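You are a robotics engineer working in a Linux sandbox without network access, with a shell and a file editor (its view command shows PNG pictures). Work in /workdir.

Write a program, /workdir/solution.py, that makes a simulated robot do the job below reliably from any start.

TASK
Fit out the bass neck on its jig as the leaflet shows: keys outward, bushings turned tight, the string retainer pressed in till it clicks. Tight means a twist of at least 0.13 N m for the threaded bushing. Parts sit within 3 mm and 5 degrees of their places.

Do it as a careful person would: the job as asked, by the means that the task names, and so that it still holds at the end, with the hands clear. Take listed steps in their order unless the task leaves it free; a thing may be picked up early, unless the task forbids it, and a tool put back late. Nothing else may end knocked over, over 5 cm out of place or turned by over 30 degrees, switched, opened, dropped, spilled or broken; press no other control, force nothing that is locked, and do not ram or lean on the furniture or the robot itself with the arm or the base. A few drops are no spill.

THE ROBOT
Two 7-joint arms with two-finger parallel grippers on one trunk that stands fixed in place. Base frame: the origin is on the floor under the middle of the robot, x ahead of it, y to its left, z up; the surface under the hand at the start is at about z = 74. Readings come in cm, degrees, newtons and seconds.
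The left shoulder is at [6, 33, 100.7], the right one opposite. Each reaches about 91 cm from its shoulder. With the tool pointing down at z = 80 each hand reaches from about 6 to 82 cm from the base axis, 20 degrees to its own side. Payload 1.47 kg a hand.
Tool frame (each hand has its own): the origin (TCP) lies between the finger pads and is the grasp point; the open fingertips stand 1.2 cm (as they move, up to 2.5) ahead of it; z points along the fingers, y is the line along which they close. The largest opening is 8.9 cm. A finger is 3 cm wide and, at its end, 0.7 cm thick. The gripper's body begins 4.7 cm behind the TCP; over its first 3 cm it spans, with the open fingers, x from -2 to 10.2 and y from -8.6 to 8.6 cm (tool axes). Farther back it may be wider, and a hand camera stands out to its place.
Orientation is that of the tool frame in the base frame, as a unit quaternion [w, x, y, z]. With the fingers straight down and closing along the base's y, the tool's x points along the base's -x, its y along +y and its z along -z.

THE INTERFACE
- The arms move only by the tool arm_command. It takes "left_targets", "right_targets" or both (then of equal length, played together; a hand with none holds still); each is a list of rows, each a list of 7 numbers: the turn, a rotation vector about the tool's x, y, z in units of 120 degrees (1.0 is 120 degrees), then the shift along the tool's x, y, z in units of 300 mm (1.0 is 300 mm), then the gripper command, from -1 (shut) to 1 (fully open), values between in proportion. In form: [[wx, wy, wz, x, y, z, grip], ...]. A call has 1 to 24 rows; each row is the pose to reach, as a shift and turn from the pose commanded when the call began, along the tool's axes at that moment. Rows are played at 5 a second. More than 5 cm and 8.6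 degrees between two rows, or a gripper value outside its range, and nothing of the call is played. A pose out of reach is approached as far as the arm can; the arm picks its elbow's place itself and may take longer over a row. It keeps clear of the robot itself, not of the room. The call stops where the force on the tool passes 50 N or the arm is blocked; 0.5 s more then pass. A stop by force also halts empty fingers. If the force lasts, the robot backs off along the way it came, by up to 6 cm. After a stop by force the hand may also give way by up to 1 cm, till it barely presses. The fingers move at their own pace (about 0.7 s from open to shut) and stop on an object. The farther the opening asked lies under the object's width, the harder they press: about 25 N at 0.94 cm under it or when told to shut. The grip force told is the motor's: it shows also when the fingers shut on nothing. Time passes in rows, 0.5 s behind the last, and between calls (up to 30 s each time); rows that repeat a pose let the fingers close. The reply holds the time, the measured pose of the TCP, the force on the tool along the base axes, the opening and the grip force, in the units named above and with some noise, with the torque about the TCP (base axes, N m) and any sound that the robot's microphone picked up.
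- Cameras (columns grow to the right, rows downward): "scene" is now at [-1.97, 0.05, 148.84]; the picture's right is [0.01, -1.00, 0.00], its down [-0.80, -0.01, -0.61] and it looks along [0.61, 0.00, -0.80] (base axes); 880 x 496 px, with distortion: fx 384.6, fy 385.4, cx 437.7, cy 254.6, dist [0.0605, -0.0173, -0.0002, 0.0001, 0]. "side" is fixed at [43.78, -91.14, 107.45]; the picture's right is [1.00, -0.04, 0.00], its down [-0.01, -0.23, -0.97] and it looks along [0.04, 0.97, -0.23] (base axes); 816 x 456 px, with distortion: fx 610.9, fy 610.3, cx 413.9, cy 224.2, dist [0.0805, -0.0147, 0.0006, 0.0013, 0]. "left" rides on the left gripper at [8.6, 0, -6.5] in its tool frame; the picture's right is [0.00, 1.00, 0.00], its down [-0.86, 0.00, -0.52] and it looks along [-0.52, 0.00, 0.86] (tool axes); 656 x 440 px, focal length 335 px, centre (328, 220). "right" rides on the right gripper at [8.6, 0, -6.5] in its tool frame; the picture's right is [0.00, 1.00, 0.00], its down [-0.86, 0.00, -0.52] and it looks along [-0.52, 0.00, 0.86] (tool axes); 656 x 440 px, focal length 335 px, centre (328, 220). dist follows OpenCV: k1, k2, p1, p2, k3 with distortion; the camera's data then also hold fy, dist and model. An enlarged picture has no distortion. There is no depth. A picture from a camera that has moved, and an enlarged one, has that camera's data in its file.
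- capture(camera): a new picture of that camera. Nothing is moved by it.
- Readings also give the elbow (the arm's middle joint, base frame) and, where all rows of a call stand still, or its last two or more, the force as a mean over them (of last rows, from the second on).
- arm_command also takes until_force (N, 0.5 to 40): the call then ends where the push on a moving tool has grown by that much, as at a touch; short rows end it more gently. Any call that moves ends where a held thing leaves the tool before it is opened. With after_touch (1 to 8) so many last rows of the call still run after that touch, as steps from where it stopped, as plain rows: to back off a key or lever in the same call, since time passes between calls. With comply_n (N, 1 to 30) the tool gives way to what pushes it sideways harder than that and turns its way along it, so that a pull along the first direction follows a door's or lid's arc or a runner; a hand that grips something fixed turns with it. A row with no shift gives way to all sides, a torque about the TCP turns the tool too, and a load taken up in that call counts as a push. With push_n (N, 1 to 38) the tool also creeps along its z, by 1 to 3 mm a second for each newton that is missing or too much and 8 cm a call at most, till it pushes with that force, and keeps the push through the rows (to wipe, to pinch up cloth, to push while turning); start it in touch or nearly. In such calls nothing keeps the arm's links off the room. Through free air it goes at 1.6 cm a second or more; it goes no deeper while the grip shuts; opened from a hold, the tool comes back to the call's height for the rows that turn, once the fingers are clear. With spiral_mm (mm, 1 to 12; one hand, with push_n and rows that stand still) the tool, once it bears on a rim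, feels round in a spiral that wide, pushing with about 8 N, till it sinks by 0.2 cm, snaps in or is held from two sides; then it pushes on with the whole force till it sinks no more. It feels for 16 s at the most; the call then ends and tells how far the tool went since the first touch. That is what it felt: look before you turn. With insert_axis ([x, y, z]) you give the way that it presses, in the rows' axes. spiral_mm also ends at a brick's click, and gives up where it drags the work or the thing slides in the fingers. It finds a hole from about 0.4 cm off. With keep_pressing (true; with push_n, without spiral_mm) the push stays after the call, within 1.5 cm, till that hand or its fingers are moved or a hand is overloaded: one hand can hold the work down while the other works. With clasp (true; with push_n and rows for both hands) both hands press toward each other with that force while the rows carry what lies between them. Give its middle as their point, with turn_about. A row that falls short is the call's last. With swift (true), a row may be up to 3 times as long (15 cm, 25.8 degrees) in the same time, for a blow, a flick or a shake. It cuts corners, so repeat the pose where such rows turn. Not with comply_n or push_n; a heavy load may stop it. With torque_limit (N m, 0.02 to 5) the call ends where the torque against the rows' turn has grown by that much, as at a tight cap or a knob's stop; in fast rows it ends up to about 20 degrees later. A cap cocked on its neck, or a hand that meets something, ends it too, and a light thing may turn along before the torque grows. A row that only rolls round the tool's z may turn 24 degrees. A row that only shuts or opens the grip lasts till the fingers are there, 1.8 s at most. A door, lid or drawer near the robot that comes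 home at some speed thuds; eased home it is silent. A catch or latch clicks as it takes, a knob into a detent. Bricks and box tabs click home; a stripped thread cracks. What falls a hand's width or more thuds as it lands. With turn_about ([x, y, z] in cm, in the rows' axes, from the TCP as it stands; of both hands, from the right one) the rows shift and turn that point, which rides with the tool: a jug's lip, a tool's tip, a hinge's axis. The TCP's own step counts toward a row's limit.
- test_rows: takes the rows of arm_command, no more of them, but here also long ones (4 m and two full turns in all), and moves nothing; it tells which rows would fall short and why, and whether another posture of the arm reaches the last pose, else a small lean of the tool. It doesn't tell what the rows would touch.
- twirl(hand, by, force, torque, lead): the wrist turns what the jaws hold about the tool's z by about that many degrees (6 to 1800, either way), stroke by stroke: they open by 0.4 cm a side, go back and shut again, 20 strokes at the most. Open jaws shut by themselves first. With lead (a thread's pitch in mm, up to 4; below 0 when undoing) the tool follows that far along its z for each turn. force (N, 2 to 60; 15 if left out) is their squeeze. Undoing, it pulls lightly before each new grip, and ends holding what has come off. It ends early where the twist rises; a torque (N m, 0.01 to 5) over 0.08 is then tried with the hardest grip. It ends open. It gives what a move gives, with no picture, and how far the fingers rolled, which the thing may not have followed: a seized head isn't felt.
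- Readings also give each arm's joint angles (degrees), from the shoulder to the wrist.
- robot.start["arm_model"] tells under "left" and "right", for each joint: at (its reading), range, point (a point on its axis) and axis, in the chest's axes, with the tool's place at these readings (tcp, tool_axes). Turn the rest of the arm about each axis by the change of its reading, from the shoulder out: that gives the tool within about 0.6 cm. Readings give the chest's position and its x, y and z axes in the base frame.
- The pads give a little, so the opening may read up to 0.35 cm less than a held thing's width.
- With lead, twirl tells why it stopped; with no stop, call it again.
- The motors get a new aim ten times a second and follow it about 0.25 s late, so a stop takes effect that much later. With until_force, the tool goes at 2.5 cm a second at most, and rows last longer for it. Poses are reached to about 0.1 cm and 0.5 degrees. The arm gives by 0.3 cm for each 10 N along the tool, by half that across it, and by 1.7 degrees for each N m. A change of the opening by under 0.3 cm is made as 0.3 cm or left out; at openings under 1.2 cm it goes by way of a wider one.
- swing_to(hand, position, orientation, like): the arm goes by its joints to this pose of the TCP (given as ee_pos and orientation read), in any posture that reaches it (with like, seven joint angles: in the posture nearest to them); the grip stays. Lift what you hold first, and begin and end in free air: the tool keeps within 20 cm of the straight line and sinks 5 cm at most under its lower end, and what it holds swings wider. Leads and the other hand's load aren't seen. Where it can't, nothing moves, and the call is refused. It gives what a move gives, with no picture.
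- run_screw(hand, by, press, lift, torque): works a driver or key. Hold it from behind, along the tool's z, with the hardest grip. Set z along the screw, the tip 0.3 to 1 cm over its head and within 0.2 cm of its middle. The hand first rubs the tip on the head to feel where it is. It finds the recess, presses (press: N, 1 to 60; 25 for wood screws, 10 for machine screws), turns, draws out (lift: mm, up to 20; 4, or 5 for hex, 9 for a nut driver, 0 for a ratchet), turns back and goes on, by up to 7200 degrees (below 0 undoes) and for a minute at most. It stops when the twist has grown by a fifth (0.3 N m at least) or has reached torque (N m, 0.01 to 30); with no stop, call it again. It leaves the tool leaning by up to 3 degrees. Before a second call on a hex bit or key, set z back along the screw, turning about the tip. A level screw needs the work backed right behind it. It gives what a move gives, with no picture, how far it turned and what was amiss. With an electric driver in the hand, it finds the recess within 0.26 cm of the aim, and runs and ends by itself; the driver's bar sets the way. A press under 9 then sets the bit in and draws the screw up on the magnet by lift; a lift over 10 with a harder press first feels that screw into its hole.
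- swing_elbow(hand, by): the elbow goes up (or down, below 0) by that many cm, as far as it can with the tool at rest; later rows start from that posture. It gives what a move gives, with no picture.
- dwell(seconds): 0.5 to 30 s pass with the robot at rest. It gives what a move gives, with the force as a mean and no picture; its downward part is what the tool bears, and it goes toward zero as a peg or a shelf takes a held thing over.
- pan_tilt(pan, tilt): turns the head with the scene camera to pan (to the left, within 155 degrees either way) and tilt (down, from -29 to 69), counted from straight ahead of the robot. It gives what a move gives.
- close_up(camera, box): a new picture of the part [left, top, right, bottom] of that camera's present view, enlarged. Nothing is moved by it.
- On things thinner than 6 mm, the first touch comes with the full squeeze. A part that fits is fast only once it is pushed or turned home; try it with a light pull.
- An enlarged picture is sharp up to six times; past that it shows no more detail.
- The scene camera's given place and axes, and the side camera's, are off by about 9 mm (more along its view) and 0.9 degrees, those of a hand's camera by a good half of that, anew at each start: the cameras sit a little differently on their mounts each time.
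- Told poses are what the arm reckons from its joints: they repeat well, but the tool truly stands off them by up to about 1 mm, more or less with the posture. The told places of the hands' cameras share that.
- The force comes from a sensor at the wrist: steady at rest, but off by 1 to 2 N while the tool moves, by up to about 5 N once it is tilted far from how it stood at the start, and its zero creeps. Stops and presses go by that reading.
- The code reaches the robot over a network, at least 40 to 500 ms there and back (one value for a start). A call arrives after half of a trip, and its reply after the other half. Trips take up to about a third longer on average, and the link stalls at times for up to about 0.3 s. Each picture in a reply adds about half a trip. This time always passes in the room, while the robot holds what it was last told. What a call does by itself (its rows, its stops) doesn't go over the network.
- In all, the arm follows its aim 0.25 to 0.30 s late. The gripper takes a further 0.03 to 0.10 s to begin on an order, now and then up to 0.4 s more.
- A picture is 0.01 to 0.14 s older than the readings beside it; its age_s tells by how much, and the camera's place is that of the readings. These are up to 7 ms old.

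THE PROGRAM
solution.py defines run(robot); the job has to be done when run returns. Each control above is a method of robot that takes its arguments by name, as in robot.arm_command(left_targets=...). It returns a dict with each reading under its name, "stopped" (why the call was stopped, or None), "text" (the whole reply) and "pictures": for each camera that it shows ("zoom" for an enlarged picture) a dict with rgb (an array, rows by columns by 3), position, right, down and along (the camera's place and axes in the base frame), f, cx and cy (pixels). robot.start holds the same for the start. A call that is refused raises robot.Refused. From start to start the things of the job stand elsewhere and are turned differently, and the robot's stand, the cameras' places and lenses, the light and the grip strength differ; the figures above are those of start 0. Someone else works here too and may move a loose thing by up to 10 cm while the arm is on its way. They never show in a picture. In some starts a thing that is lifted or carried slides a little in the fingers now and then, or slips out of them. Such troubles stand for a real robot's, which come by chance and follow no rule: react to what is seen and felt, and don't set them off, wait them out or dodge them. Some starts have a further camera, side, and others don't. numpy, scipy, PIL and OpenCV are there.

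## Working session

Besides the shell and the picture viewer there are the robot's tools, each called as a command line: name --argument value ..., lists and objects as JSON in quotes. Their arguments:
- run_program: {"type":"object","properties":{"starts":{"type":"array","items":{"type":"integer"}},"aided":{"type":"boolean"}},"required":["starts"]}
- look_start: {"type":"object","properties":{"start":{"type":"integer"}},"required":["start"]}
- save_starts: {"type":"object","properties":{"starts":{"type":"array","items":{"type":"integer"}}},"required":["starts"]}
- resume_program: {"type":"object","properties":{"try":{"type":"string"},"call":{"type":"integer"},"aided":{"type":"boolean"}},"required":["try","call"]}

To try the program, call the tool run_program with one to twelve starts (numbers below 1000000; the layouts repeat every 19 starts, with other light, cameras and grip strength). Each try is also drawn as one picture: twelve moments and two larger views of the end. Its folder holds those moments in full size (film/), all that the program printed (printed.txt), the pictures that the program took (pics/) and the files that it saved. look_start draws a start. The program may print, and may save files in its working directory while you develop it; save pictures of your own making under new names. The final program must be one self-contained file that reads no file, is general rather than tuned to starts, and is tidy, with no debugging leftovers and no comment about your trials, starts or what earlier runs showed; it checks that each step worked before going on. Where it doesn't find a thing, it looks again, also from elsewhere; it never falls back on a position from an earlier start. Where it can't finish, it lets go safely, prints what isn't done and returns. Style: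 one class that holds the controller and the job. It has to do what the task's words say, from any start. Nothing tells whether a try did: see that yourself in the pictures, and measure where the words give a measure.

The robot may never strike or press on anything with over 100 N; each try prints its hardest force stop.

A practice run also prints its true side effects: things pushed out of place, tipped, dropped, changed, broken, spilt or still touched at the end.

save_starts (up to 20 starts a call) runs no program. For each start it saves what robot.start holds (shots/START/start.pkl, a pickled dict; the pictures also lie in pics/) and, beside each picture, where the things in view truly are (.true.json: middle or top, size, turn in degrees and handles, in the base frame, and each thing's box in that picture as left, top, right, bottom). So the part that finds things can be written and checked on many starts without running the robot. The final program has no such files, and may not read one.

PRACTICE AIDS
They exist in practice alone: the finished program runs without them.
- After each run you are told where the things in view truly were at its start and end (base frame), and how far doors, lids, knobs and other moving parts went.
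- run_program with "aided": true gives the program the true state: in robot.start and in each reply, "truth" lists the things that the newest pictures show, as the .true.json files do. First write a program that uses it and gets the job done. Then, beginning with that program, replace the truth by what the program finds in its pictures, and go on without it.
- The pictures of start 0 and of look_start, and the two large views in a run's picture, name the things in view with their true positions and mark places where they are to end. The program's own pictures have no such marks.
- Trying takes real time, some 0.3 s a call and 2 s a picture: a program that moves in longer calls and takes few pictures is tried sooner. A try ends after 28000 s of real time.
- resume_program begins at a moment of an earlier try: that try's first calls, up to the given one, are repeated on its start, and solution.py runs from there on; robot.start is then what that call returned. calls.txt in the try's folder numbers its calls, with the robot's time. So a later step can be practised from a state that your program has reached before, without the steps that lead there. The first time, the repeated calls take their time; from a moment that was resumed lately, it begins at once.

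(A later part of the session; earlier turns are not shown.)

```bash
cd /workdir && cat src/c_vision.py
```

```text
# --------------------------------------------------------------------------------- vision

def project(view, points):
    """Pixels of points given in the camera's axes."""
    return view.f * points[..., :2] / np.maximum(points[..., 2:], 0.5) + view.centre


def screened(points, eye, solids, margin):
    """Which points lie in or behind convex solids, grown by the margin, as seen from the eye."""
    hidden = np.zeros(len(points), bool)
    for planes in solids:
        outside = points @ planes[:, :3].T + planes[:, 3] - margin
        rate = (eye - points) @ planes[:, :3].T + 1e-9
        crossing = -outside / rate
        enter = np.where(rate < 0, crossing, 0).max(axis=1)
        hidden |= np.maximum(enter, 0) < np.where(rate > 0, crossing, 1).min(axis=1)
    return hidden


def outline_from(shape, eye):
    """Which edge samples show from the eye, given in the shape's axes."""
    facing = np.einsum("nkj,nj->nk", shape.normals, eye - shape.points) > 0
    shown = (facing[:, 0] != facing[:, 1]) | (facing.all(axis=1) & shape.crisp)
    shown[shown] = ~screened(shape.points[shown], eye, shape.planes, -0.02)
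    return shown


def in_sight(view, points, others=()):
    """Which points (base axes) lie in the picture, clear of the fingers and of other things."""
    pixels = project(view, apply(inv(view.camera), points))
    seen = (pixels > 6).all(axis=1) & (pixels < np.array(view.rgb.shape[1::-1]) - 6).all(axis=1)
    for frame, solids, margin in [(view.tool, view.fingers, 0.12), *others]:
        local = inv(frame)
        seen[seen] = ~screened(apply(local, points[seen]), apply(local, view.camera[:3, 3]), solids, margin)
    return seen


def find_edges(view, pixels, tangents, reach):
    """Search across each edge sample: the edge's offset, normal and strength, in pixels."""
    normals = tangents[:, ::-1] * [-1, 1]
    offsets = np.arange(-reach - 1.0, reach + 2.0)
    grid = (pixels[:, None, None] + normals[:, None, None] * offsets[:, None, None]
            + tangents[:, None, None] * np.array([-2.0, 0.0, 2.0])[:, None])
    grid = grid.astype(np.float32).reshape(len(pixels), -1, 2)
    profile = cv2.remap(view.soft, grid, None, cv2.INTER_LINEAR, borderMode=cv2.BORDER_REPLICATE)
    slope = norm(np.gradient(profile.reshape(len(pixels), -1, 3, 3).mean(axis=2), axis=1), axis=2)
    middle = slope[:, 1:-1]
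    peaks = middle * (middle >= slope[:, :-2]) * (middle >= slope[:, 2:])
    merit = np.sqrt(peaks) * np.exp(-(offsets[1:-1] / reach) ** 2)
    best, index = merit.argmax(axis=1) + 1, np.arange(len(pixels))
    before, peak, after = (slope[index, best + i] for i in (-1, 0, 1))
    fraction = np.clip(0.5 * (before - after) / (before - 2 * peak + after - 1e-9), -1, 1)
    strength = np.clip((peak - 0.08) / 0.25, 0, 1) * (merit.max(axis=1) > 0)
    return offsets[best] + fraction, normals, strength


def align(views, shape, placing, spread, reach, others=()):
    """Fit parameters to the edges in the views.

    placing(parameters, number) gives the shape's pose in the base frame as that view sees it, spread
    is each parameter's expected size and reach the farthest that an edge may be off, in cm. Returns
    the parameters, the length of the model's edges in sight and the share that the pictures bear out.
    """
    spread = np.asarray(spread, float)
    values = np.zeros(len(spread))
    for distance in [*np.geomspace(reach, 0.06, 6), 0.06]:
        errors, slopes, weights, lengths, scales = [], [], [], [], []
        for number, view in enumerate(views):
            frame = placing(values, number)
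            shown = outline_from(shape, apply(inv(frame), view.camera[:3, 3]))
            shown[shown] = in_sight(view, apply(frame, shape.points[shown]), others)
            if shown.sum() < 6:
                continue
            points, to_camera = shape.points[shown], inv(view.camera)
            pixels = project(view, apply(to_camera @ frame, points))
            tangents = project(view, apply(to_camera @ frame, points + 0.01 * shape.tangents[shown])) - pixels
            tangents /= norm(tangents, axis=1, keepdims=True) + 1e-9
            scale = view.f / np.median(apply(to_camera @ frame, points)[:, 2])
            search = int(max(2, round(distance * scale)))
            offsets, normals, strength = find_edges(view, pixels, tangents, search)
            shifted = [project(view, apply(to_camera @ placing(values + change, number), points)) - pixels
                       for change in 1e-2 * np.eye(len(values))]
            errors.append(offsets)
            slopes.append(100 * np.einsum("knj,nj->nk", np.array(shifted), normals))
            lengths.append(shape.lengths[shown])
            weights.append(strength * lengths[-1] / 0.25)
            scales.append(np.full(len(points), max(0.7, search / 4)))
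        if not errors:
            return values, 0.0, 0.0
        errors, slopes, weights, lengths, scales = map(np.concatenate, (errors, slopes, weights, lengths, scales))
        change = np.zeros(len(values))
        for _ in range(8):
            trust = weights / (scales ** 2 + (errors - slopes @ change) ** 2)
            change = np.linalg.solve(slopes.T @ (slopes * trust[:, None]) + np.diag(spread ** -2),
                                     slopes.T @ (trust * errors) - values / spread ** 2)
        values = values + change
    borne_out = 0.25 * np.sum(weights * (np.abs(errors - slopes @ change) < 2 * scales))
    return values, lengths.sum(), borne_out / lengths.sum()


ON_TABLE, ANYHOW = (1, 1, 0, 0, 0, 20), (1, 1, 1, 20, 20, 20)


def refine(views, kind, frame, spread=ON_TABLE, reach=0.3, others=(), axes=None, sway=0.0):
    """Fit a thing's pose to the views.

    The spread applies along the axes given, else the base's. Sway is how far each camera may stand
    off its told place. The fit's support is the share of the thing's edges that the pictures bear
    out; its evidence is the length of those edges less the length of the others.
    """
    free = np.flatnonzero(spread)
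    pivot = moved(np.eye(4), *frame[:3, 3]) if axes is None else axes
    rest = inv(pivot) @ frame

    def placing(values, number=None):
        vector = np.zeros(6)
        vector[free] = values[:len(free)]
        placed = pivot @ step(vector) @ rest
        if not sway or number is None:
            return placed
        return moved(placed, *views[number].camera[:3, :2] @ values[len(free):].reshape(-1, 2)[number])

    sizes = [*np.asarray(spread)[free], *([sway] * 2 * len(views) if sway else [])]
    values, length, support = align(views, SHAPES[kind], placing, sizes, reach, others)
    return SimpleNamespace(pose=placing(values), support=support, evidence=length * (2 * support - 1))


def best_fit(views, kind, starts, *arguments, **options):
    return max((refine(views, kind, start, *arguments, **options) for start in starts), key=lambda fit: fit.evidence)


def overhead(view, low, size, z, pitch):
    """The view redrawn on a level grid (rows along x, columns along y), and where it is valid."""
    x, y = np.meshgrid(low[0] + pitch * np.arange(size[0]), low[1] + pitch * np.arange(size[1]), indexing="ij")
    points = np.dstack([x, y, np.full_like(x, z)])
    local = apply(inv(view.camera), points)
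    soft = cv2.GaussianBlur(view.soft, (0, 0), 0.3 * pitch * view.f / np.median(local[..., 2]))
    image = cv2.remap(soft, project(view, local).astype(np.float32), None, cv2.INTER_LINEAR,
                      borderMode=cv2.BORDER_REPLICATE)
    coarse = points[::4, ::4]
    valid = in_sight(view, coarse.reshape(-1, 3)).reshape(coarse.shape[:2]).astype(np.float32)
    valid = cv2.resize(cv2.erode(valid, np.ones((3, 3))), size[::-1])
    return image, valid * (local[..., 2] / norm(local, axis=2)) ** 2 / norm(local, axis=2)


def edge_field(views, low, size, z, pitch):
    """Edge directions on a level grid as complex numbers at twice the angle, averaged over views."""
    total, weight = np.zeros(size, np.complex64), np.full(size, 1e-4, np.float32)
    for view in views:
        image, valid = overhead(view, low, size, z, pitch)
        slope = cv2.Sobel(image, -1, 0, 1, scale=1 / 8) + 1j * cv2.Sobel(image, -1, 1, 0, scale=1 / 8)
        field = (slope ** 2).sum(axis=2)
        total += valid * field / (np.abs(field) + 0.04)
        weight += valid
    field = total / weight
    return cv2.GaussianBlur(field.real, (0, 0), 0.7) + 1j * cv2.GaussianBlur(field.imag, (0, 0), 0.7)


def spot_field(views, low, size, z, pitch, tint):
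    """How far small spots stand out from their surroundings in a mix of the log colours, 0 to 1."""
    total, weight = np.zeros(size), np.full(size, 1e-4)
    disc = cv2.getStructuringElement(cv2.MORPH_ELLIPSE, (int(3 / pitch) | 1,) * 2)
    for view in views:
        image, valid = overhead(view, low, size, z, pitch)
        total += valid * np.tanh(4 * cv2.morphologyEx(np.log(image + 1) @ tint, cv2.MORPH_TOPHAT, disc)) ** 2
        weight += valid
    return total / weight


def spot_template(corners, size, pitch):
    """Plus over the solids' footprint and minus in a band round it, with the origin at cell 0."""
    inside = np.zeros(size, np.uint8)
    for solid in corners:
        cells = (solid[:, 1::-1] / pitch + np.array(size[::-1]) // 2) * 16
        cv2.fillConvexPoly(inside, cv2.convexHull(cells.astype(np.int32)), 1, shift=4)
    distance = cv2.distanceTransform(1 - inside, cv2.DIST_L2, 3) * pitch
    band = (distance > 0.15) & (distance < 0.8)
    return fft.ifftshift(inside / inside.sum() - band / band.sum())


def match(views, kind, resting, low, high, yaws, count, extent=12.0, pitch=0.125):
    """The best poses of a thing that rests in the given way, by correlating outline and tint."""
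    shape = SHAPES[kind]
    shown = outline_from(shape, apply(inv(resting), [0.1, 0.1, 500]))
    points, tangents = apply(resting, shape.points), shape.tangents @ resting[:3, :3].T
    shown &= (norm(points[:, :2], axis=1) < extent) & (np.abs(tangents[:, 2]) < 0.5)
    points, tangents, lengths = points[shown], tangents[shown], shape.lengths[shown]
    border = norm(points[:, :2], axis=1).max() + 1.5
    origin = np.asarray(low, float) - border
    size = tuple(fft.next_fast_len(int(n)) for n in (np.asarray(high) + border - origin) / pitch)
    layers = np.round(points[:, 2] / 0.4)
    layers = [layers == n for n in np.unique(layers) if lengths[layers == n].sum() > 0.06 * lengths.sum()]
    spectra = [fft.fft2(edge_field(views, origin, size, points[layer, 2].mean(), pitch)) for layer in layers]
    tint = LOOSE[kind].tint if kind in LOOSE else None
    if tint:
        spots = fft.fft2(spot_field(views, origin, size, points[:, 2].mean(), pitch, np.array(tint, float)))
    best, best_yaw = np.full(size, -1.0), np.zeros(size)
    for yaw in yaws:
        turn = np.exp(1j * np.radians(yaw))
        places = (points[:, 0] + 1j * points[:, 1]) * turn / pitch
        values = -((tangents[:, 0] + 1j * tangents[:, 1]) * turn) ** 2 * lengths / lengths.sum()
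        total = 0
        for layer, spectrum in zip(layers, spectra):
            template = np.zeros(size, np.complex64)
            cells = places[layer].real.round().astype(int), places[layer].imag.round().astype(int)
            np.add.at(template, cells, values[layer])
            total = total + spectrum * fft.fft2(template).conj()
        if tint:
            template = spot_template([apply(pose(yaw=yaw) @ resting, s) for s in shape.solids], size, pitch)
            total = (total + spots * fft.fft2(template).conj()) / 2
        score = fft.ifft2(total).real
        best_yaw[score > best], best = yaw, np.maximum(best, score)
    x, y = np.meshgrid(*(origin[i] + pitch * np.arange(size[i]) for i in range(2)), indexing="ij")
    best[(x < low[0]) | (x > high[0]) | (y < low[1]) | (y > high[1])] = -1
    found = []
    while len(found) < count and best.max() > 0:
        cell = np.unravel_index(best.argmax(), size)
        found.append((pose(x[cell], y[cell], 0, best_yaw[cell]) @ resting, best[cell]))
        best[np.hypot(x - x[cell], y - y[cell]) < 1.5] = -1
    return found


def candidates(views, kind, low, high, count, fallen=True, levels=(0,)):
    """Poses and scores of a loose thing, the best first: as it lies as a rule, or also after a fall."""
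    loose, found = LOOSE[kind], []
    for resting, z in product(loose.restings if fallen else loose.usual, levels):
        turns = range(0, loose.symmetry if tilt_of(resting) % 180 < 1 else 360, loose.turn)
        found += match(views, kind, moved(resting, z=z), low, high, turns, count)
    return sorted(found, key=lambda each: -each[1])


def fit_anyhow(views, kind, place, others):
    """Fit a thing that lies near a place in any way."""
    starts = [frame for frame, _ in candidates(views[:1], kind, place - 3, place + 3, 1, levels=LEVELS)]
    fit = best_fit(views, kind, starts, ANYHOW, 0.6, others, sway=SWAY)
    for _ in range(3):
        nudges = np.diag([0.6, 0.6, 0.6, 15, 15, 25])
        starts = [fit.pose @ step(nudge) for nudge in (*nudges, *-nudges, (0, 0, 0, 0, 0, 0))]
        fit, before = best_fit(views, kind, starts, ANYHOW, 0.4, others, sway=SWAY), fit
        if fit.support < before.support + 0.02:
            break
    return fit


def covers(thing, point, margin):
    """Whether a point lies within the margin of a thing's footprint."""
    outline = cv2.convexHull(apply(thing.pose, SHAPES[thing.kind].corners)[:, :2].astype(np.float32))
    return cv2.pointPolygonTest(outline, (float(point[0]), float(point[1])), True) > -margin


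def calibrate(views, jig, along):
    """Fit a hand camera's mount and the jig's pose to views of the jig's part at x = along."""
    spread = np.array([0.5, 0.5, 0.5, 0.7, 0.7, 0.7, 2, 2, 3])
    marks = level(rectangle(6, 6, along), PLATE_TOP)

    def jig_at(values):
        return jig @ pose(along + values[6], values[7], 0, values[8]) @ pose(-along)

    def placing(values, view):
        return view.camera @ inv(view.tool @ CAMERA_MOUNT @ step(values[:6])) @ jig_at(values)

    def misfit(values):
        misses = [project(view, apply(inv(view.camera) @ placing(values, view), marks))
                  - project(view, apply(inv(view.camera) @ frame, marks)) for view, frame in zip(views, rough)]
        return np.r_[np.ravel(misses) / 4, values / spread]

    middle, yaws = apply(jig, [along, 0, 0])[:2], yaw_of(jig) + np.arange(-3, 4)
    rough = [match([view], "jig", pose(-along, 0, TABLE), middle - 2.5, middle + 2.5, yaws, 1, 8)[0][0]
             for view in views]
    first = least_squares(misfit, np.zeros(9), loss="soft_l1").x
    values, _, support = align(views, SHAPES["jig"], lambda change, n: placing(first + change, views[n]), spread, 0.3)
    return CAMERA_MOUNT @ step((first + values)[:6]), jig_at(first + values), support
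```

```bash
cd /workdir && cat src/c_zgrasps.py src/d_motion.py
```

```text
# --------------------------------------------------------------------------------- grasps

def pinches(use, point, width, yaws, leans=(0,), rolls=(0,), asides=(0,), depth=0.0, spares=(1.0, 0.5), cost=0.0):
    """Grasps in a thing's axes, for one use: to fit it, give it to the other hand, move it or drag it.

    The tool points down the thing's z. It is turned by a yaw, leant about its closing line, rolled
    about its x and shifted aside along its x. Its fingertips reach past the point by the depth; with
    no depth, their lowest corner stays level with it. Spare is the extra opening on the way there.
    """
    grasps = []
    for yaw, lean, roll in product(yaws, leans, rolls):
        dip = 0 if depth else 1.3 * abs(np.sin(np.radians(lean))) + width / 2 * abs(np.sin(np.radians(roll)))
        turned = moved(downward(*point, yaw), z=dip) @ pose(pitch=lean, roll=roll)
        grasps += [SimpleNamespace(use=use, width=width, opening=width + spare, cost=cost + abs(aside) - spare / 2,
                                   hold=moved(turned, *turned[:3, :3] @ [aside, 0, depth - tip_ahead(width)]))
                   for aside, spare in product(asides, spares)]
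    return grasps


ROUND, FLATS, SHIFTS = range(0, 360, 15), range(30, 390, 60), (0, -1, 1)
GRASPS = {
    "neck": [*(grasp for off in (0, -1.5, 1.5, -3, 3)
               for grasp in pinches("fit", (NECK_BALANCE + off, 0, 0.25), 4.8, (0, 180), (0, -15, 15, 30, 40),
                                    (0, -6, 6, -12, 12), spares=(2, 1), cost=abs(off))),
             *pinches("move", (NECK_BALANCE, 0, 1.35), 4.8, (0, 180), cost=3),
             *(grasp for use, along in (("drag heel", 25), ("drag heel", 31), ("drag headstock", 10))
               for grasp in pinches(use, (along, 0, FRETBOARD_TOP), 0, (90, 270), (15, 30, 45), spares=[0]))],
    "head": [*(grasp for yaw in ROUND for grasp in pinches("fit", (0, 0, 2.4), 0.9, [yaw], (0, -20, 20), spares=[1.4],
                                                           cost=abs(wrap(yaw - 90)) / 90)),
             *pinches("move", (0, 0, 2.2), 0.9, ROUND, (-60, -45, -30, 30, 45, 60), asides=SHIFTS, spares=[1.4]),
             *pinches("move", (0, 0, 0.7), 2.96, (90, 270), ROUND, asides=SHIFTS, depth=0.4, cost=1)],
    "bushing": [*pinches("fit", (0, 0, 1.0), 1.7, FLATS),
                *pinches("give", (0, 0, -0.88), 1.3, ROUND, [-90], depth=0.4),
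                *pinches("give", (0, 0, 0.62), 1.3, ROUND, [180]),
                *pinches("move", (0, 0, 1.0), 1.7, FLATS, asides=(-0.8, 0.8)),
                *pinches("move", (0, 0, 0.85), 2.13, ROUND, ROUND, asides=SHIFTS, depth=0.35, cost=1)],
    "nut": [*pinches("fit", (0, 0, 0.75), 0.6, (90, 270), spares=(1.2, 0.7)),
            *pinches("give", (0, 0, 0.6), 4.4, (0, 180), (-90, 180), depth=0.15),
            *pinches("move", (0, 0, 0.75), 0.6, (90, 270), asides=(-1.5, 1.5), spares=(1.2, 0.7)),
            *pinches("move", (0, 0, 0.45), 0.6, (90, 270), [180], asides=(0, -1.5, 1.5), spares=(1.2, 0.7)),
            *pinches("move", (0, 0, 0.6), 1.2, (90, 270), [0], (-90, 90), (0, -1.5, 1.5), depth=0.15),
            *pinches("move", (0, 0, 0.6), 4.4, (0, 180), (0, -90, 90, 180), asides=SHIFTS, depth=0.15, cost=1)],
    "retainer": [*pinches("fit", (0, 0, -0.14), 1.6, ROUND),
                 *pinches("give", (0, 0, -2.35), 0.4, ROUND, [-90], depth=0.5, spares=(1.2, 0.7)),
                 *pinches("give", (0, 0, -0.85), 0.4, ROUND, [180], spares=[1.0]),
                 *pinches("give", (0, 0, -1.1), 0.4, ROUND, [180], asides=SHIFTS, spares=[1.0], cost=0.5),
                 *pinches("move", (0, 0, 0), 1.6, ROUND, ROUND, asides=SHIFTS, depth=0.4, cost=1)]}


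def slant(tool):
    """What it costs that a tool does not point straight down; endless where it leans too far."""
    lean, roll = np.degrees(np.arccos(np.clip(-tool[2, 2], -1, 1))), np.degrees(np.arcsin(min(1, abs(tool[2, 1]))))
    return lean / 15 + roll / 4 if lean < 63 and roll < 30 else np.inf


def box_corners(boxes):
    return np.array([(box[i, 0], box[j, 1], box[k, 2]) for box in boxes for i, j, k in np.ndindex(2, 2, 2)])


def clearance(tool, opening, points, floor):
    """The least distance from the hand to the points; zero where it meets the floor that it works on."""
    boxes = hand_boxes(opening)
    if apply(tool, box_corners(boxes))[:, 2].min() < floor + 0.1:
        return 0.0
    local = apply(inv(tool), points[norm(points[:, :2] - tool[:2, 3], axis=1) < 14])
    return norm(np.maximum(boxes[:, :1] - local, local - boxes[:, 1:]).clip(0), axis=2).min(initial=9)


def way_out(points, obstacles):
    """The least level shift that frees a thing's points from under the obstacles' points."""
    tree = KDTree(obstacles[obstacles[:, 2] > points[:, 2].min() + 1.3, :2])
    shifts = np.vstack([(0, 0), *(circle(radius, count=12) for radius in (0.7, 1.4, 2.1, 2.8))])
    return max(shifts, key=lambda shift: min(tree.query(points[:, :2] + shift)[0].min(), 0.5) - 0.05 * norm(shift))


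def headroom(load, obstacles, margin):
    """How far the load's points must be raised to pass over the obstacles' points by the margin."""
    low, high = load[:, :2].min(axis=0) - 1, load[:, :2].max(axis=0) + 1
    obstacles = obstacles[((obstacles[:, :2] > low) & (obstacles[:, :2] < high)).all(axis=1)]
    pairs = KDTree(load[:, :2]).sparse_distance_matrix(KDTree(obstacles[:, :2]), 1.0, output_type="ndarray")
    overlap = obstacles[pairs["j"], 2] - load[pairs["i"], 2]
    return max(0, overlap.max(initial=-9) + margin, TABLE + PLATE_TOP + 0.6 - load[:, 2].min())


# ------------------------------------------------------------------------- controller and job

class NeckFitter:
    """Drives both arms and does the job. A step that cannot be finished raises RuntimeError."""

    def __init__(self, robot):
        self.robot = robot
        self.state = dict(robot.start)
        self.aim = {hand: self.tool(hand) for hand in HANDS}
        self.opening = {hand: WIDE_OPEN for hand in HANDS}
        self.mount = {hand: CAMERA_MOUNT for hand in HANDS}
        self.jig = {}
        self.things = []
        self.surveyed = False
        self.last_held = pose()
        self.ruled_out = []
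        self.tried = []
        self.held = {}
        self.fitted = {}
        self.sounds = []

    # ------------------------------------------------------------------------- readings

    def call(self, control, **arguments):
        try:
            reply = getattr(self.robot, control)(**arguments)
        except self.robot.Refused as refusal:
            raise RuntimeError(f"{control} was refused: {refusal}") from refusal
        self.state.update(reply)
        if reply.get("heard"):
            self.sounds.append(reply["heard"])
        return reply

    def tool(self, hand):
        w, x, y, z = self.state[hand + "_orientation"]
        return step([*self.state[hand + "_ee_pos"], *Rotation.from_quat([x, y, z, w]).as_rotvec(degrees=True)])

    def width(self, hand):
        return self.state[hand + "_width"]

    def force(self, hand):
        return np.array(self.state[hand + "_contact_force"])

    # ----------------------------------------------------------------------- kinematics

    def forward(self, hand, joints):
        """The tool's pose at these joint angles, and a point and the axis of each joint."""
        model = self.robot.start["arm_model"][hand]
        frame = np.eye(4)
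        frame[:3] = np.c_[np.transpose(self.state["chest axes"]), self.state["chest position"]]
        points, axes = [], []
        for point, axis, turn in zip(model["point"], np.array(model["axis"]), joints - model["at"]):
            points.append(apply(frame, point))
            axes.append(frame[:3, :3] @ axis)
            joint = step([0, 0, 0, *axis / norm(axis) * turn])
            frame = frame @ moved(joint, *(point - apply(joint, point)))
        tool = np.eye(4)
        tool[:3] = np.c_[np.transpose(model["tool_axes"]), model["tcp"]]
        return frame @ tool, np.array(points), np.array(axes)

    def posture(self, hand, target):
        """The elbow-up joint angles for a tool pose, or None where it is out of reach."""
        wrist, camera = apply(target, [(0, 0, -25), (9, 0, -7)])
        x, y, z = wrist - SHOULDER[hand]
        if norm([x, y, z]) > 76 or min(norm((each - SHOULDER[OTHER[hand]])[:2]) for each in (wrist, camera)) < KEEP_OFF:
            return None
        bearing = -SIDE[hand] * np.degrees(np.arctan2(y, x))
        bend = np.interp(np.hypot(x, y), [15, 70], [160, 50])
        roll = wrap(SIDE[hand] * yaw_of(target) + bearing + 180)
        joints = np.array([bearing, 100 - 0.75 * bend, 0, bend, 0, 60, roll])
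        for _ in range(40):
            tool, points, axes = self.forward(hand, joints)
            miss = between(tool, target)
            miss = np.r_[tool[:3, :3] @ miss[:3], 20 * tool[:3, :3] @ np.radians(miss[3:])]
            if norm(miss) < 0.05:
                joints[6] = wrap(joints[6])
                limits = np.array(self.robot.start["arm_model"][hand]["range"])
                inside = (joints > limits[:, 0] + 8).all() and (joints < limits[:, 1] - 6).all()
                return joints if inside and joints[3] > 36 else None
            jacobian = np.r_[np.cross(axes, tool[:3, 3] - points).T, 20 * axes.T]
            jacobian[:, 2] = 0
            change = np.degrees(jacobian.T @ np.linalg.solve(jacobian @ jacobian.T + 0.5 * np.eye(6), miss))
            joints += change * min(1, 20 / np.abs(change).max())
        return None

    # --------------------------------------------------------------------------- motion

    def send(self, hand, poses, **options):
        """Play tool poses as rows, and keep track of the pose that the arm is now told to hold."""
        grip = float(np.clip(2 * self.opening[hand] / WIDE_OPEN - 1, -1, 1))
        rows = [between(self.aim[hand], target) for target in poses]
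        rows = [[*map(float, row[3:] / 120), *map(float, row[:3] / 30), grip] for row in rows]
        reply = self.call("arm_command", **{hand + "_targets": rows}, **options)
        reached = poses[-1]
        if reply["stopped"]:
            legs = zip([self.aim[hand], *poses], poses)
            reached = min((a @ step(share * between(a, b)) for a, b in legs for share in np.linspace(0, 1, 21)),
                          key=lambda each: norm(between(each, self.tool(hand)) * [1, 1, 1, 0.1, 0.1, 0.1]))
        miss = between(reached, self.tool(hand))
        astray = norm(miss[:3]) > 0.15 or norm(miss[3:]) > 1
        self.aim[hand] = reached @ step(miss * (1 if astray else 0.25))
        return reply

    def move(self, hand, *targets, pace=4.0, **options):
        """Go along straight lines through the targets, pace cm to a row. False if stopped."""
        while targets:
            poses = []
            for start, target in zip([self.aim[hand], *targets], targets):
                change = between(start, target)
                count = int(np.ceil(max(norm(change[:3]) / pace, norm(change[3:]) / 8, 1e-3) - 1e-6))
                poses += [start @ step(change * (i + 1) / count) for i in range(count)]
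            poses, targets = (poses + poses[-1:])[:24], poses[24:]
            if self.send(hand, poses, **options)["stopped"]:
                return False
        return True

    def grip(self, hand, opening):
        self.opening[hand] = opening
        self.send(hand, [self.aim[hand]] * 2)
        return self.width(hand)

    def swing(self, hand, target):
        """Take the empty hand to a pose in free air, in the elbow-up posture."""
        joints = self.posture(hand, target)
        if joints is None:
            raise RuntimeError(f"the {hand} hand cannot reach {target[:3, 3].round()}")
        x, y, z, w = Rotation.from_matrix(target[:3, :3]).as_quat()
        self.call("swing_to", hand=hand, position=target[:3, 3].tolist(),
                  orientation=[float(v) for v in (w, x, y, z)], like=joints.tolist())
        self.aim[hand] = self.tool(hand)

    def rise(self, hand):
        """Draw the hand straight up into free air."""
        if self.aim[hand][2, 3] < TABLE + FREE_AIR - 1.5:
            self.move(hand, at_height(self.aim[hand], TABLE + FREE_AIR))

    def travel(self, hand, target):
        """Take the empty hand to a pose by way of free air, with the other hand out of its way."""
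        self.park(OTHER[hand])
        self.rise(hand)
        low = target[2, 3] < TABLE + FREE_AIR - 1.5
        self.swing(hand, at_height(target, TABLE + FREE_AIR) if low else target)
        if low and not self.move(hand, target):
            raise RuntimeError(f"the {hand} hand met something on its way down")

    def park(self, hand):
        rest = downward(32, 45 * SIDE[hand], TABLE + 28, 120 * SIDE[hand])
        if norm(between(self.tool(hand), rest)[:3]) > 1:
            self.rise(hand)
            self.swing(hand, rest)

    # -------------------------------------------------------------------------- pictures

    def look(self, hand, point=None, span=None):
        """A picture from a hand camera, enlarged round a point so that it is span cm high."""
        if point is None:
            picture = self.call("capture", camera=hand)["pictures"][hand]
        else:
            x, y, depth = apply(inv(self.tool(hand) @ self.mount[hand]), point)
            half = np.array([328, 220]) * np.clip(335 * span / depth / 440, 1 / 6, 1)
            middle = np.clip([328 + 335 * x / depth, 220 + 335 * y / depth], half, [656, 440] - half)
            box = [int(round(v)) for v in (*middle - half, *middle + half)]
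            picture = self.call("close_up", camera=hand, box=box)["pictures"]["zoom"]
        axes = Rotation.from_matrix(np.c_[picture["right"], picture["down"], picture["along"]]).as_matrix()
        tool = self.tool(hand)
        tool[:3, :3] = axes @ CAMERA_MOUNT[:3, :3].T
        return SimpleNamespace(
            hand=hand, tool=tool, camera=tool @ self.mount[hand], rgb=picture["rgb"], f=picture["f"],
            centre=np.array([picture["cx"], picture["cy"]]) - 0.5,
            soft=cv2.GaussianBlur(np.sqrt(picture["rgb"].astype(np.float32)), (0, 0), 0.9),
            fingers=[box_planes(*box) for box in hand_boxes(self.width(hand))[:-1]])

    def look_from(self, hand, options, point=None, span=None):
        """A picture from the first of the tool poses that the hand reaches with its elbow in free air."""
        for target in options:
            joints = self.posture(hand, target)
            if joints is not None and joints[1] > -55 and joints[3] < 160:
                with suppress(RuntimeError):
                    self.travel(hand, target)
                    return self.look(hand, point, span)
        raise RuntimeError(f"the {hand} hand cannot look from {options[0][:3, 3].round()}")

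    def look_down(self, hand, point, span=None):
        """A picture from above: enlarged round the point, or a wide one with the fingers to one side."""
        height, aside = (24, 0) if span else (36, 5)
        options = [pose(*point, yaw * SIDE[hand] + 90, roll=180 + oblique) @ pose(0, 0, -height, roll=tilt)
                   @ pose(y=aside) @ inv(CAMERA_MOUNT)
                   for oblique, tilt in ((0, 0), (0, 15), (20, 0), (-20, 0)) for yaw in (180, 135, 90, 45, 0)]
        return self.look_from(hand, options, point if span else None, span)

    def look_at(self, hand, point, yaw, height, span, aside=0.0):
        """An enlarged picture of a point, with the fingers pointing down from a height above it."""
        options = [downward(*point, yaw + turn) @ pose(pitch=lean) @ pose(0.6 * height - 4.7, aside, -height)
                   for turns in ((0, 40, -40, 80, -80), (120, -120, 180)) for lean in (0, 15, -15, 30) for turn in turns]
        return self.look_from(hand, options, point, span)
```

```bash
cd /workdir && cat src/e_finding.py src/g_job.py
```

```text
    # --------------------------------------------------------------------------- finding

    def find_jig(self):
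        """Find the jig, then calibrate each hand's camera on the end of it that lies nearer."""
        for x, y in ((58, 17), (44, 17), (72, 17), (58, -5), (58, 35)):
            view = self.look_down("left", (x, y, TABLE))
            found = match([view], "jig", pose(z=TABLE), (x - 18, y - 25), (x + 18, y + 25), range(-111, -68, 3), 1)
            if found and found[0][1] > 0.6:
                break
        else:
            raise RuntimeError("the jig was not found")
        jig = refine([view], "jig", found[0][0]).pose
        for hand, along in (("left", 0), ("right", CRADLE)):
            point, side = apply(jig, [along, 0, PLATE_TOP]), SIDE[hand]
            views = [self.look_at(hand, point, yaw * side, height, 13, aside * side)
                     for yaw, height, aside in ((200, 18, 8), (200, 13, -8), (110, 13, 0), (20, 13, 8), (20, 20, -8))]
            self.mount[hand], jig, support = calibrate(views, jig, along)
            if support < 0.5:
                raise RuntimeError(f"the {hand} camera could not be calibrated")
            self.jig[hand] = jig
        self.things = [SimpleNamespace(kind="jig", pose=self.jig["left"], fixed=True)]
        return self.things[0]

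    def on_jig(self, along, across):
        return apply(self.jig["left"], [along, across, 0])

    def missing(self, kind):
        return LOOSE[kind].count - sum(thing.kind == kind for thing in self.things)

    def survey(self):
        """Find every loose thing afresh, looking from further places while any is missing."""
        rounds = ([("left", -12, -9), ("left", -3, 11), ("left", 13, -9), ("right", 37, -9), ("right", 33, 11)],
                  [("right", 44, 0), ("right", 24, -4), ("left", 2, -14), ("left", -20, 4), ("left", 14, 8)])
        corners = apply(self.jig["left"], WORK_AREA)[:, :2]
        low, high = corners.min(axis=0), corners.max(axis=0)
        views = []
        for places in rounds:
            views += [self.look_down(hand, self.on_jig(along, across)) for hand, along, across in places]
            self.things = [thing for thing in self.things if thing.fixed]
            for kind in filter(self.missing, LOOSE):
                self.spot(kind, candidates(views, kind, low, high, 25, fallen=False))
            if not any(map(self.missing, GRASPS)):
                break
        for kind in filter(self.missing, GRASPS):
            self.search(kind, candidates(views, kind, low, high, 10, levels=LEVELS))
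        self.surveyed = True

    def is_new(self, kind, frame, rivals):
        """Whether a place is neither known to be wrong nor taken by a thing of the rival kinds."""
        return not (any(covers(thing, frame[:3, 3], 0.3) for thing in self.things if thing.kind in rivals)
                    or any(kind == other and apart(frame, place) < 1.5 for other, place in self.ruled_out))

    def spot(self, kind, found):
        """Add the missing things of a kind that plainly lie on the table."""
        for frame, score in found:
            if self.missing(kind) and score > LOOSE[kind].least and self.is_new(kind, frame, ["jig", *GRASPS]):
                self.things.append(SimpleNamespace(kind=kind, pose=frame, fixed=False))

    def search(self, kind, found):
        """Look closely at the likeliest places of a missing thing that has fallen over or onto others."""
        found = sorted(found, key=lambda each: apart(each[0], self.last_held) / 100 - each[1])
        fresh = (frame for frame, _ in found if self.missing(kind) and self.is_new(kind, frame, [kind]))
        for _, frame in zip(range(5), fresh):
            thing = SimpleNamespace(kind=kind, pose=frame, fixed=False)
            with suppress(RuntimeError):
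                self.inspect("left" if frame[1, 3] > -5 else "right", thing)
                if self.is_new(kind, thing.pose, [kind]):
                    self.things.append(thing)

    def screens(self, *left_out):
        """The known things that may hide an edge, for the fitting functions."""
        return [(thing.pose, SHAPES[thing.kind].planes, 0.08) for thing in self.things
                if not any(thing is each for each in left_out)]

    def close_views(self, hand, point, span):
        """Enlarged pictures of a point from all the sides that can be reached, by this hand first."""
        for each, yaw in product((hand, OTHER[hand]), (None, 90, 200)):
            with suppress(RuntimeError):
                yield self.look_at(each, point, yaw * SIDE[each], 13, span) if yaw else self.look_down(each, point, span)

    def inspect(self, hand, thing):
        """Look closely at a thing from several sides and correct its pose, however it lies."""
        kind, place, others = thing.kind, thing.pose[:2, 3], self.screens(thing)
        sights = self.close_views(hand, moved(thing.pose, z=0.5)[:3, 3], LOOSE[kind].span + 3)
        views = list(islice(sights, 2))
        starts = [thing.pose, *(frame for frame, _ in candidates(views[:1], kind, place - 2, place + 2, 1))]
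        fit = best_fit(views, kind, starts, ON_TABLE, 0.3, others, sway=SWAY)
        if views and fit.support < 0.72:
            views += islice(sights, 1)
            fit = refine(views, kind, fit.pose, ON_TABLE, 0.3, others, sway=SWAY)
            free = fit_anyhow(views, kind, place, others)
            if free.support > fit.support + 0.1 and free.evidence > fit.evidence:
                fit = free
        if fit.support < 0.5:
            self.ruled_out.append((kind, thing.pose))
            raise RuntimeError(f"the {kind} is not where it was seen")
        thing.pose = fit.pose

    def nearest(self, kind, goal):
        """The loose thing of a kind that is the least way off a goal."""
        if not self.surveyed:
            self.survey()
        loose = [thing for thing in self.things if thing.kind == kind and not thing.fixed]
        if not loose:
            raise RuntimeError(f"no {kind} was found")
        return min(loose, key=lambda each: apart(each.pose, goal) - 100 * (not on_table(each))
                   + (kind == "head") * abs(wrap(yaw_of(each.pose) - yaw_of(goal))) / 10)

    # --------------------------------------------------------------------------- the job

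    def fit_head(self, post):
        """Put a machine head into a pocket, its key pointing away from the jig's middle line."""
        jig = self.fitted["jig"]
        goal = jig.pose @ head_seat(*post)
        head = self.nearest("head", goal @ pose(y=-3))
        self.clear_away("head", [goal], head)
        self.fetch(head, [goal])
        self.carry("left", moved(goal, z=1.4))
        self.insert("left", goal, PLATE_TOP - POCKET_FLOOR, 0.3, base=jig)
        self.release("left").pose = goal
        return head

    def check_seated(self, *names):
        """Look at fitted things from two sides. One that is out of its seat counts as loose again."""
        things = [self.fitted[name] for name in names]
        point = np.mean([thing.pose[:3, 3] for thing in things], axis=0) + [0, 0, 1]
        span = LOOSE[things[0].kind].span + 6
        views = [self.look_at("left", point, yaw, 16, span) for yaw in (90, 200)]
        for name, thing in zip(names, things):
            fit = refine(views, thing.kind, thing.pose, (0.3, 0.3, 0.3, 5, 5, 5), 0.3, self.screens(thing))
            if fit.support < 0.4 or norm(fit.pose[:3, 3] - thing.pose[:3, 3]) > 0.35 or tilt_of(fit.pose) > 5:
                self.fitted.pop(name).fixed = False
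        if not all(name in self.fitted for name in names):
            raise RuntimeError(f"a {things[0].kind} is out of its seat")

    def fit_neck(self):
        """Lower the neck over the posts, with its heel in the cradle."""
        seat = pose(z=NECK_SEAT)
        goals = [self.jig["left"] @ seat]
        neck = self.nearest("neck", goals[0])
        if not on_table(neck):
            self.move_into_the_open(neck, goals)
        elif not self.choose_grasp(HANDS, neck, ["fit", "move"]):
            self.drag_nearer(neck, goals)
        self.check_seated(*(f"head {number}" for number in range(1, 5)))
        hand, _ = self.fetch(neck, goals)
        goal = self.jig[hand] @ seat
        self.sight_held(hand)
        if abs(wrap(yaw_of(neck.pose) - yaw_of(goal))) > 25:
            pivot = apply(goal, [NECK_BALANCE, -5, 6.5])
            for frame in (neck.pose, goal):
                self.held[hand].origin = []
                self.carry(hand, moved(frame, *pivot - apply(frame, [NECK_BALANCE, 0, 0])))
        self.carry(hand, moved(goal, z=6.5))
        self.insert(hand, goal, 4.2, 0.35)
        self.release(hand).pose = goals[0]
        self.rise(hand)
        if self.press(apply(neck.pose, [0, 0, HEADSTOCK_TOP]), 10) > 0.15:
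            raise RuntimeError("the neck is not down on the machine heads")
        return neck

    def start_bushing(self, number):
        """Slide a bushing down a post, as far as its thread."""
        head = self.fitted[f"head {number}"]
        seat = head.pose @ pose(z=BODY_TOP + HEADSTOCK_TOP - BARREL)
        bushing = self.nearest("bushing", seat)
        _, goal = self.fetch(bushing, [seat @ pose(yaw=turn) for turn in range(0, 360, 60)])
        rim = POST_TOP - BODY_TOP - HEADSTOCK_TOP + BARREL
        self.carry("left", moved(goal, z=rim + 0.9))
        goal = self.insert("left", goal, rim, 1.0, 8, head)
        self.release("left").pose = at_height(goal, bushing.pose[2, 3])
        return bushing

    def tighten_bushing(self, number):
        """Turn a bushing till the twist rises, and see that it is down on the headstock."""
        bushing = self.fitted[f"bushing {number}"]
        tool = downward(*bushing.pose[:3, 3], yaw_of(self.aim["left"])) @ pose(z=-1.03 - tip_ahead(1.7))
        if norm(self.aim["left"][:3, 3] - tool[:3, 3]) > 1:
            self.opening["left"] = 2.7
            tool = downward(*tool[:3, 3], 150 + wrap(yaw_of(bushing.pose), 60))
            self.travel("left", moved(tool, z=3))
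        self.move("left", tool, until_force=5)
        for _ in range(5):
            stop = self.call("twirl", hand="left", by=1800, force=15, torque=TWIST, lead=0.9)["stopped"]
            if stop:
                break
        self.aim["left"], self.opening["left"] = self.tool("left"), self.width("left")
        seat = pose(*bushing.pose[:2, 3], TABLE + NECK_SEAT + HEADSTOCK_TOP - BARREL, yaw_of(self.aim["left"]) + 30)
        view = self.look("left", seat[:3, 3], 6)
        fit = best_fit([view], "bushing", [seat, moved(seat, z=0.4)], (0.05, 0.05, 0.5, 0, 0, 10), 0.3,
                       self.screens(bushing))
        bushing.pose = fit.pose
        if "twist" not in str(stop) or fit.support < 0.5 or fit.pose[2, 3] > seat[2, 3] + 0.2:
            raise RuntimeError("the bushing did not turn down tight")
        return bushing

    def fit_nut(self):
        """Put the nut into its slot and press it down."""
        neck = self.fitted["neck"]
        nut = self.nearest("nut", neck.pose)
        _, goal = self.fetch(nut, [neck.pose @ pose(NUT_SLOT, 0, SLOT_FLOOR, turn) for turn in (0, 180)])
        self.carry("left", moved(goal, z=1.6))
        goal = self.insert("left", goal, FRETBOARD_TOP - SLOT_FLOOR, 0.35, base=neck)
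        self.release("left").pose = goal
        if abs(self.press(apply(goal, [0, 0, 1.2]), 10)) > 0.25:
            raise RuntimeError("the nut is not down in its slot")
        return nut

    def fit_retainer(self):
        """Start the retainer's pin in the small hole and press it till it clicks."""
        neck = self.fitted["neck"]
        retainer = self.nearest("retainer", neck.pose)
        _, goal = self.fetch(retainer, [neck.pose @ pose(RETAINER_HOLE, 0, HEADSTOCK_TOP + 0.7, turn) for turn in ROUND])
        self.carry("left", moved(goal, z=1.7))
        self.sounds.clear()
        goal = self.insert("left", goal, 0.9, 0.45, 10, neck)
        self.release("left", 0.6).pose = goal
        for force in (30, 36, 40):
            height = self.press(apply(goal, [0, 0, 0.4]), force)
            if self.sounds and abs(height) < 0.3:
                return retainer
        raise RuntimeError("the retainer did not click")

    def steps(self):
        """The job's steps by name, in the leaflet's order. Each returns the thing that it has dealt with."""
        steps = {"jig": self.find_jig}
        for number, post in enumerate(POSTS, 1):
            steps[f"head {number}"] = partial(self.fit_head, post)
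        steps["neck"] = self.fit_neck
        for number in range(1, 5):
            steps[f"bushing {number}"] = partial(self.start_bushing, number)
            steps[f"tightening {number}"] = partial(self.tighten_bushing, number)
        return {**steps, "nut": self.fit_nut, "retainer": self.fit_retainer}

    def work(self):
        """Do the first step that is not done; after trouble, let go, look round afresh and try again."""
        steps, troubles = self.steps(), Counter()
        while (left := [name for name in steps if name not in self.fitted]) and troubles[left[0]] < 10:
            try:
                self.fitted[left[0]] = steps[left[0]]()
                self.fitted[left[0]].fixed = True
            except RuntimeError as trouble:
                print(f"{left[0]}: {trouble}")
                troubles[left[0]] += 1
                self.surveyed = False
                with suppress(RuntimeError):
                    self.let_go()
        for hand in HANDS:
            with suppress(RuntimeError):
                self.park(hand)
        print("Not done: " + ", ".join(left) if left else "The neck is fitted out.")


def run(robot):
    NeckFitter(robot).work()
```

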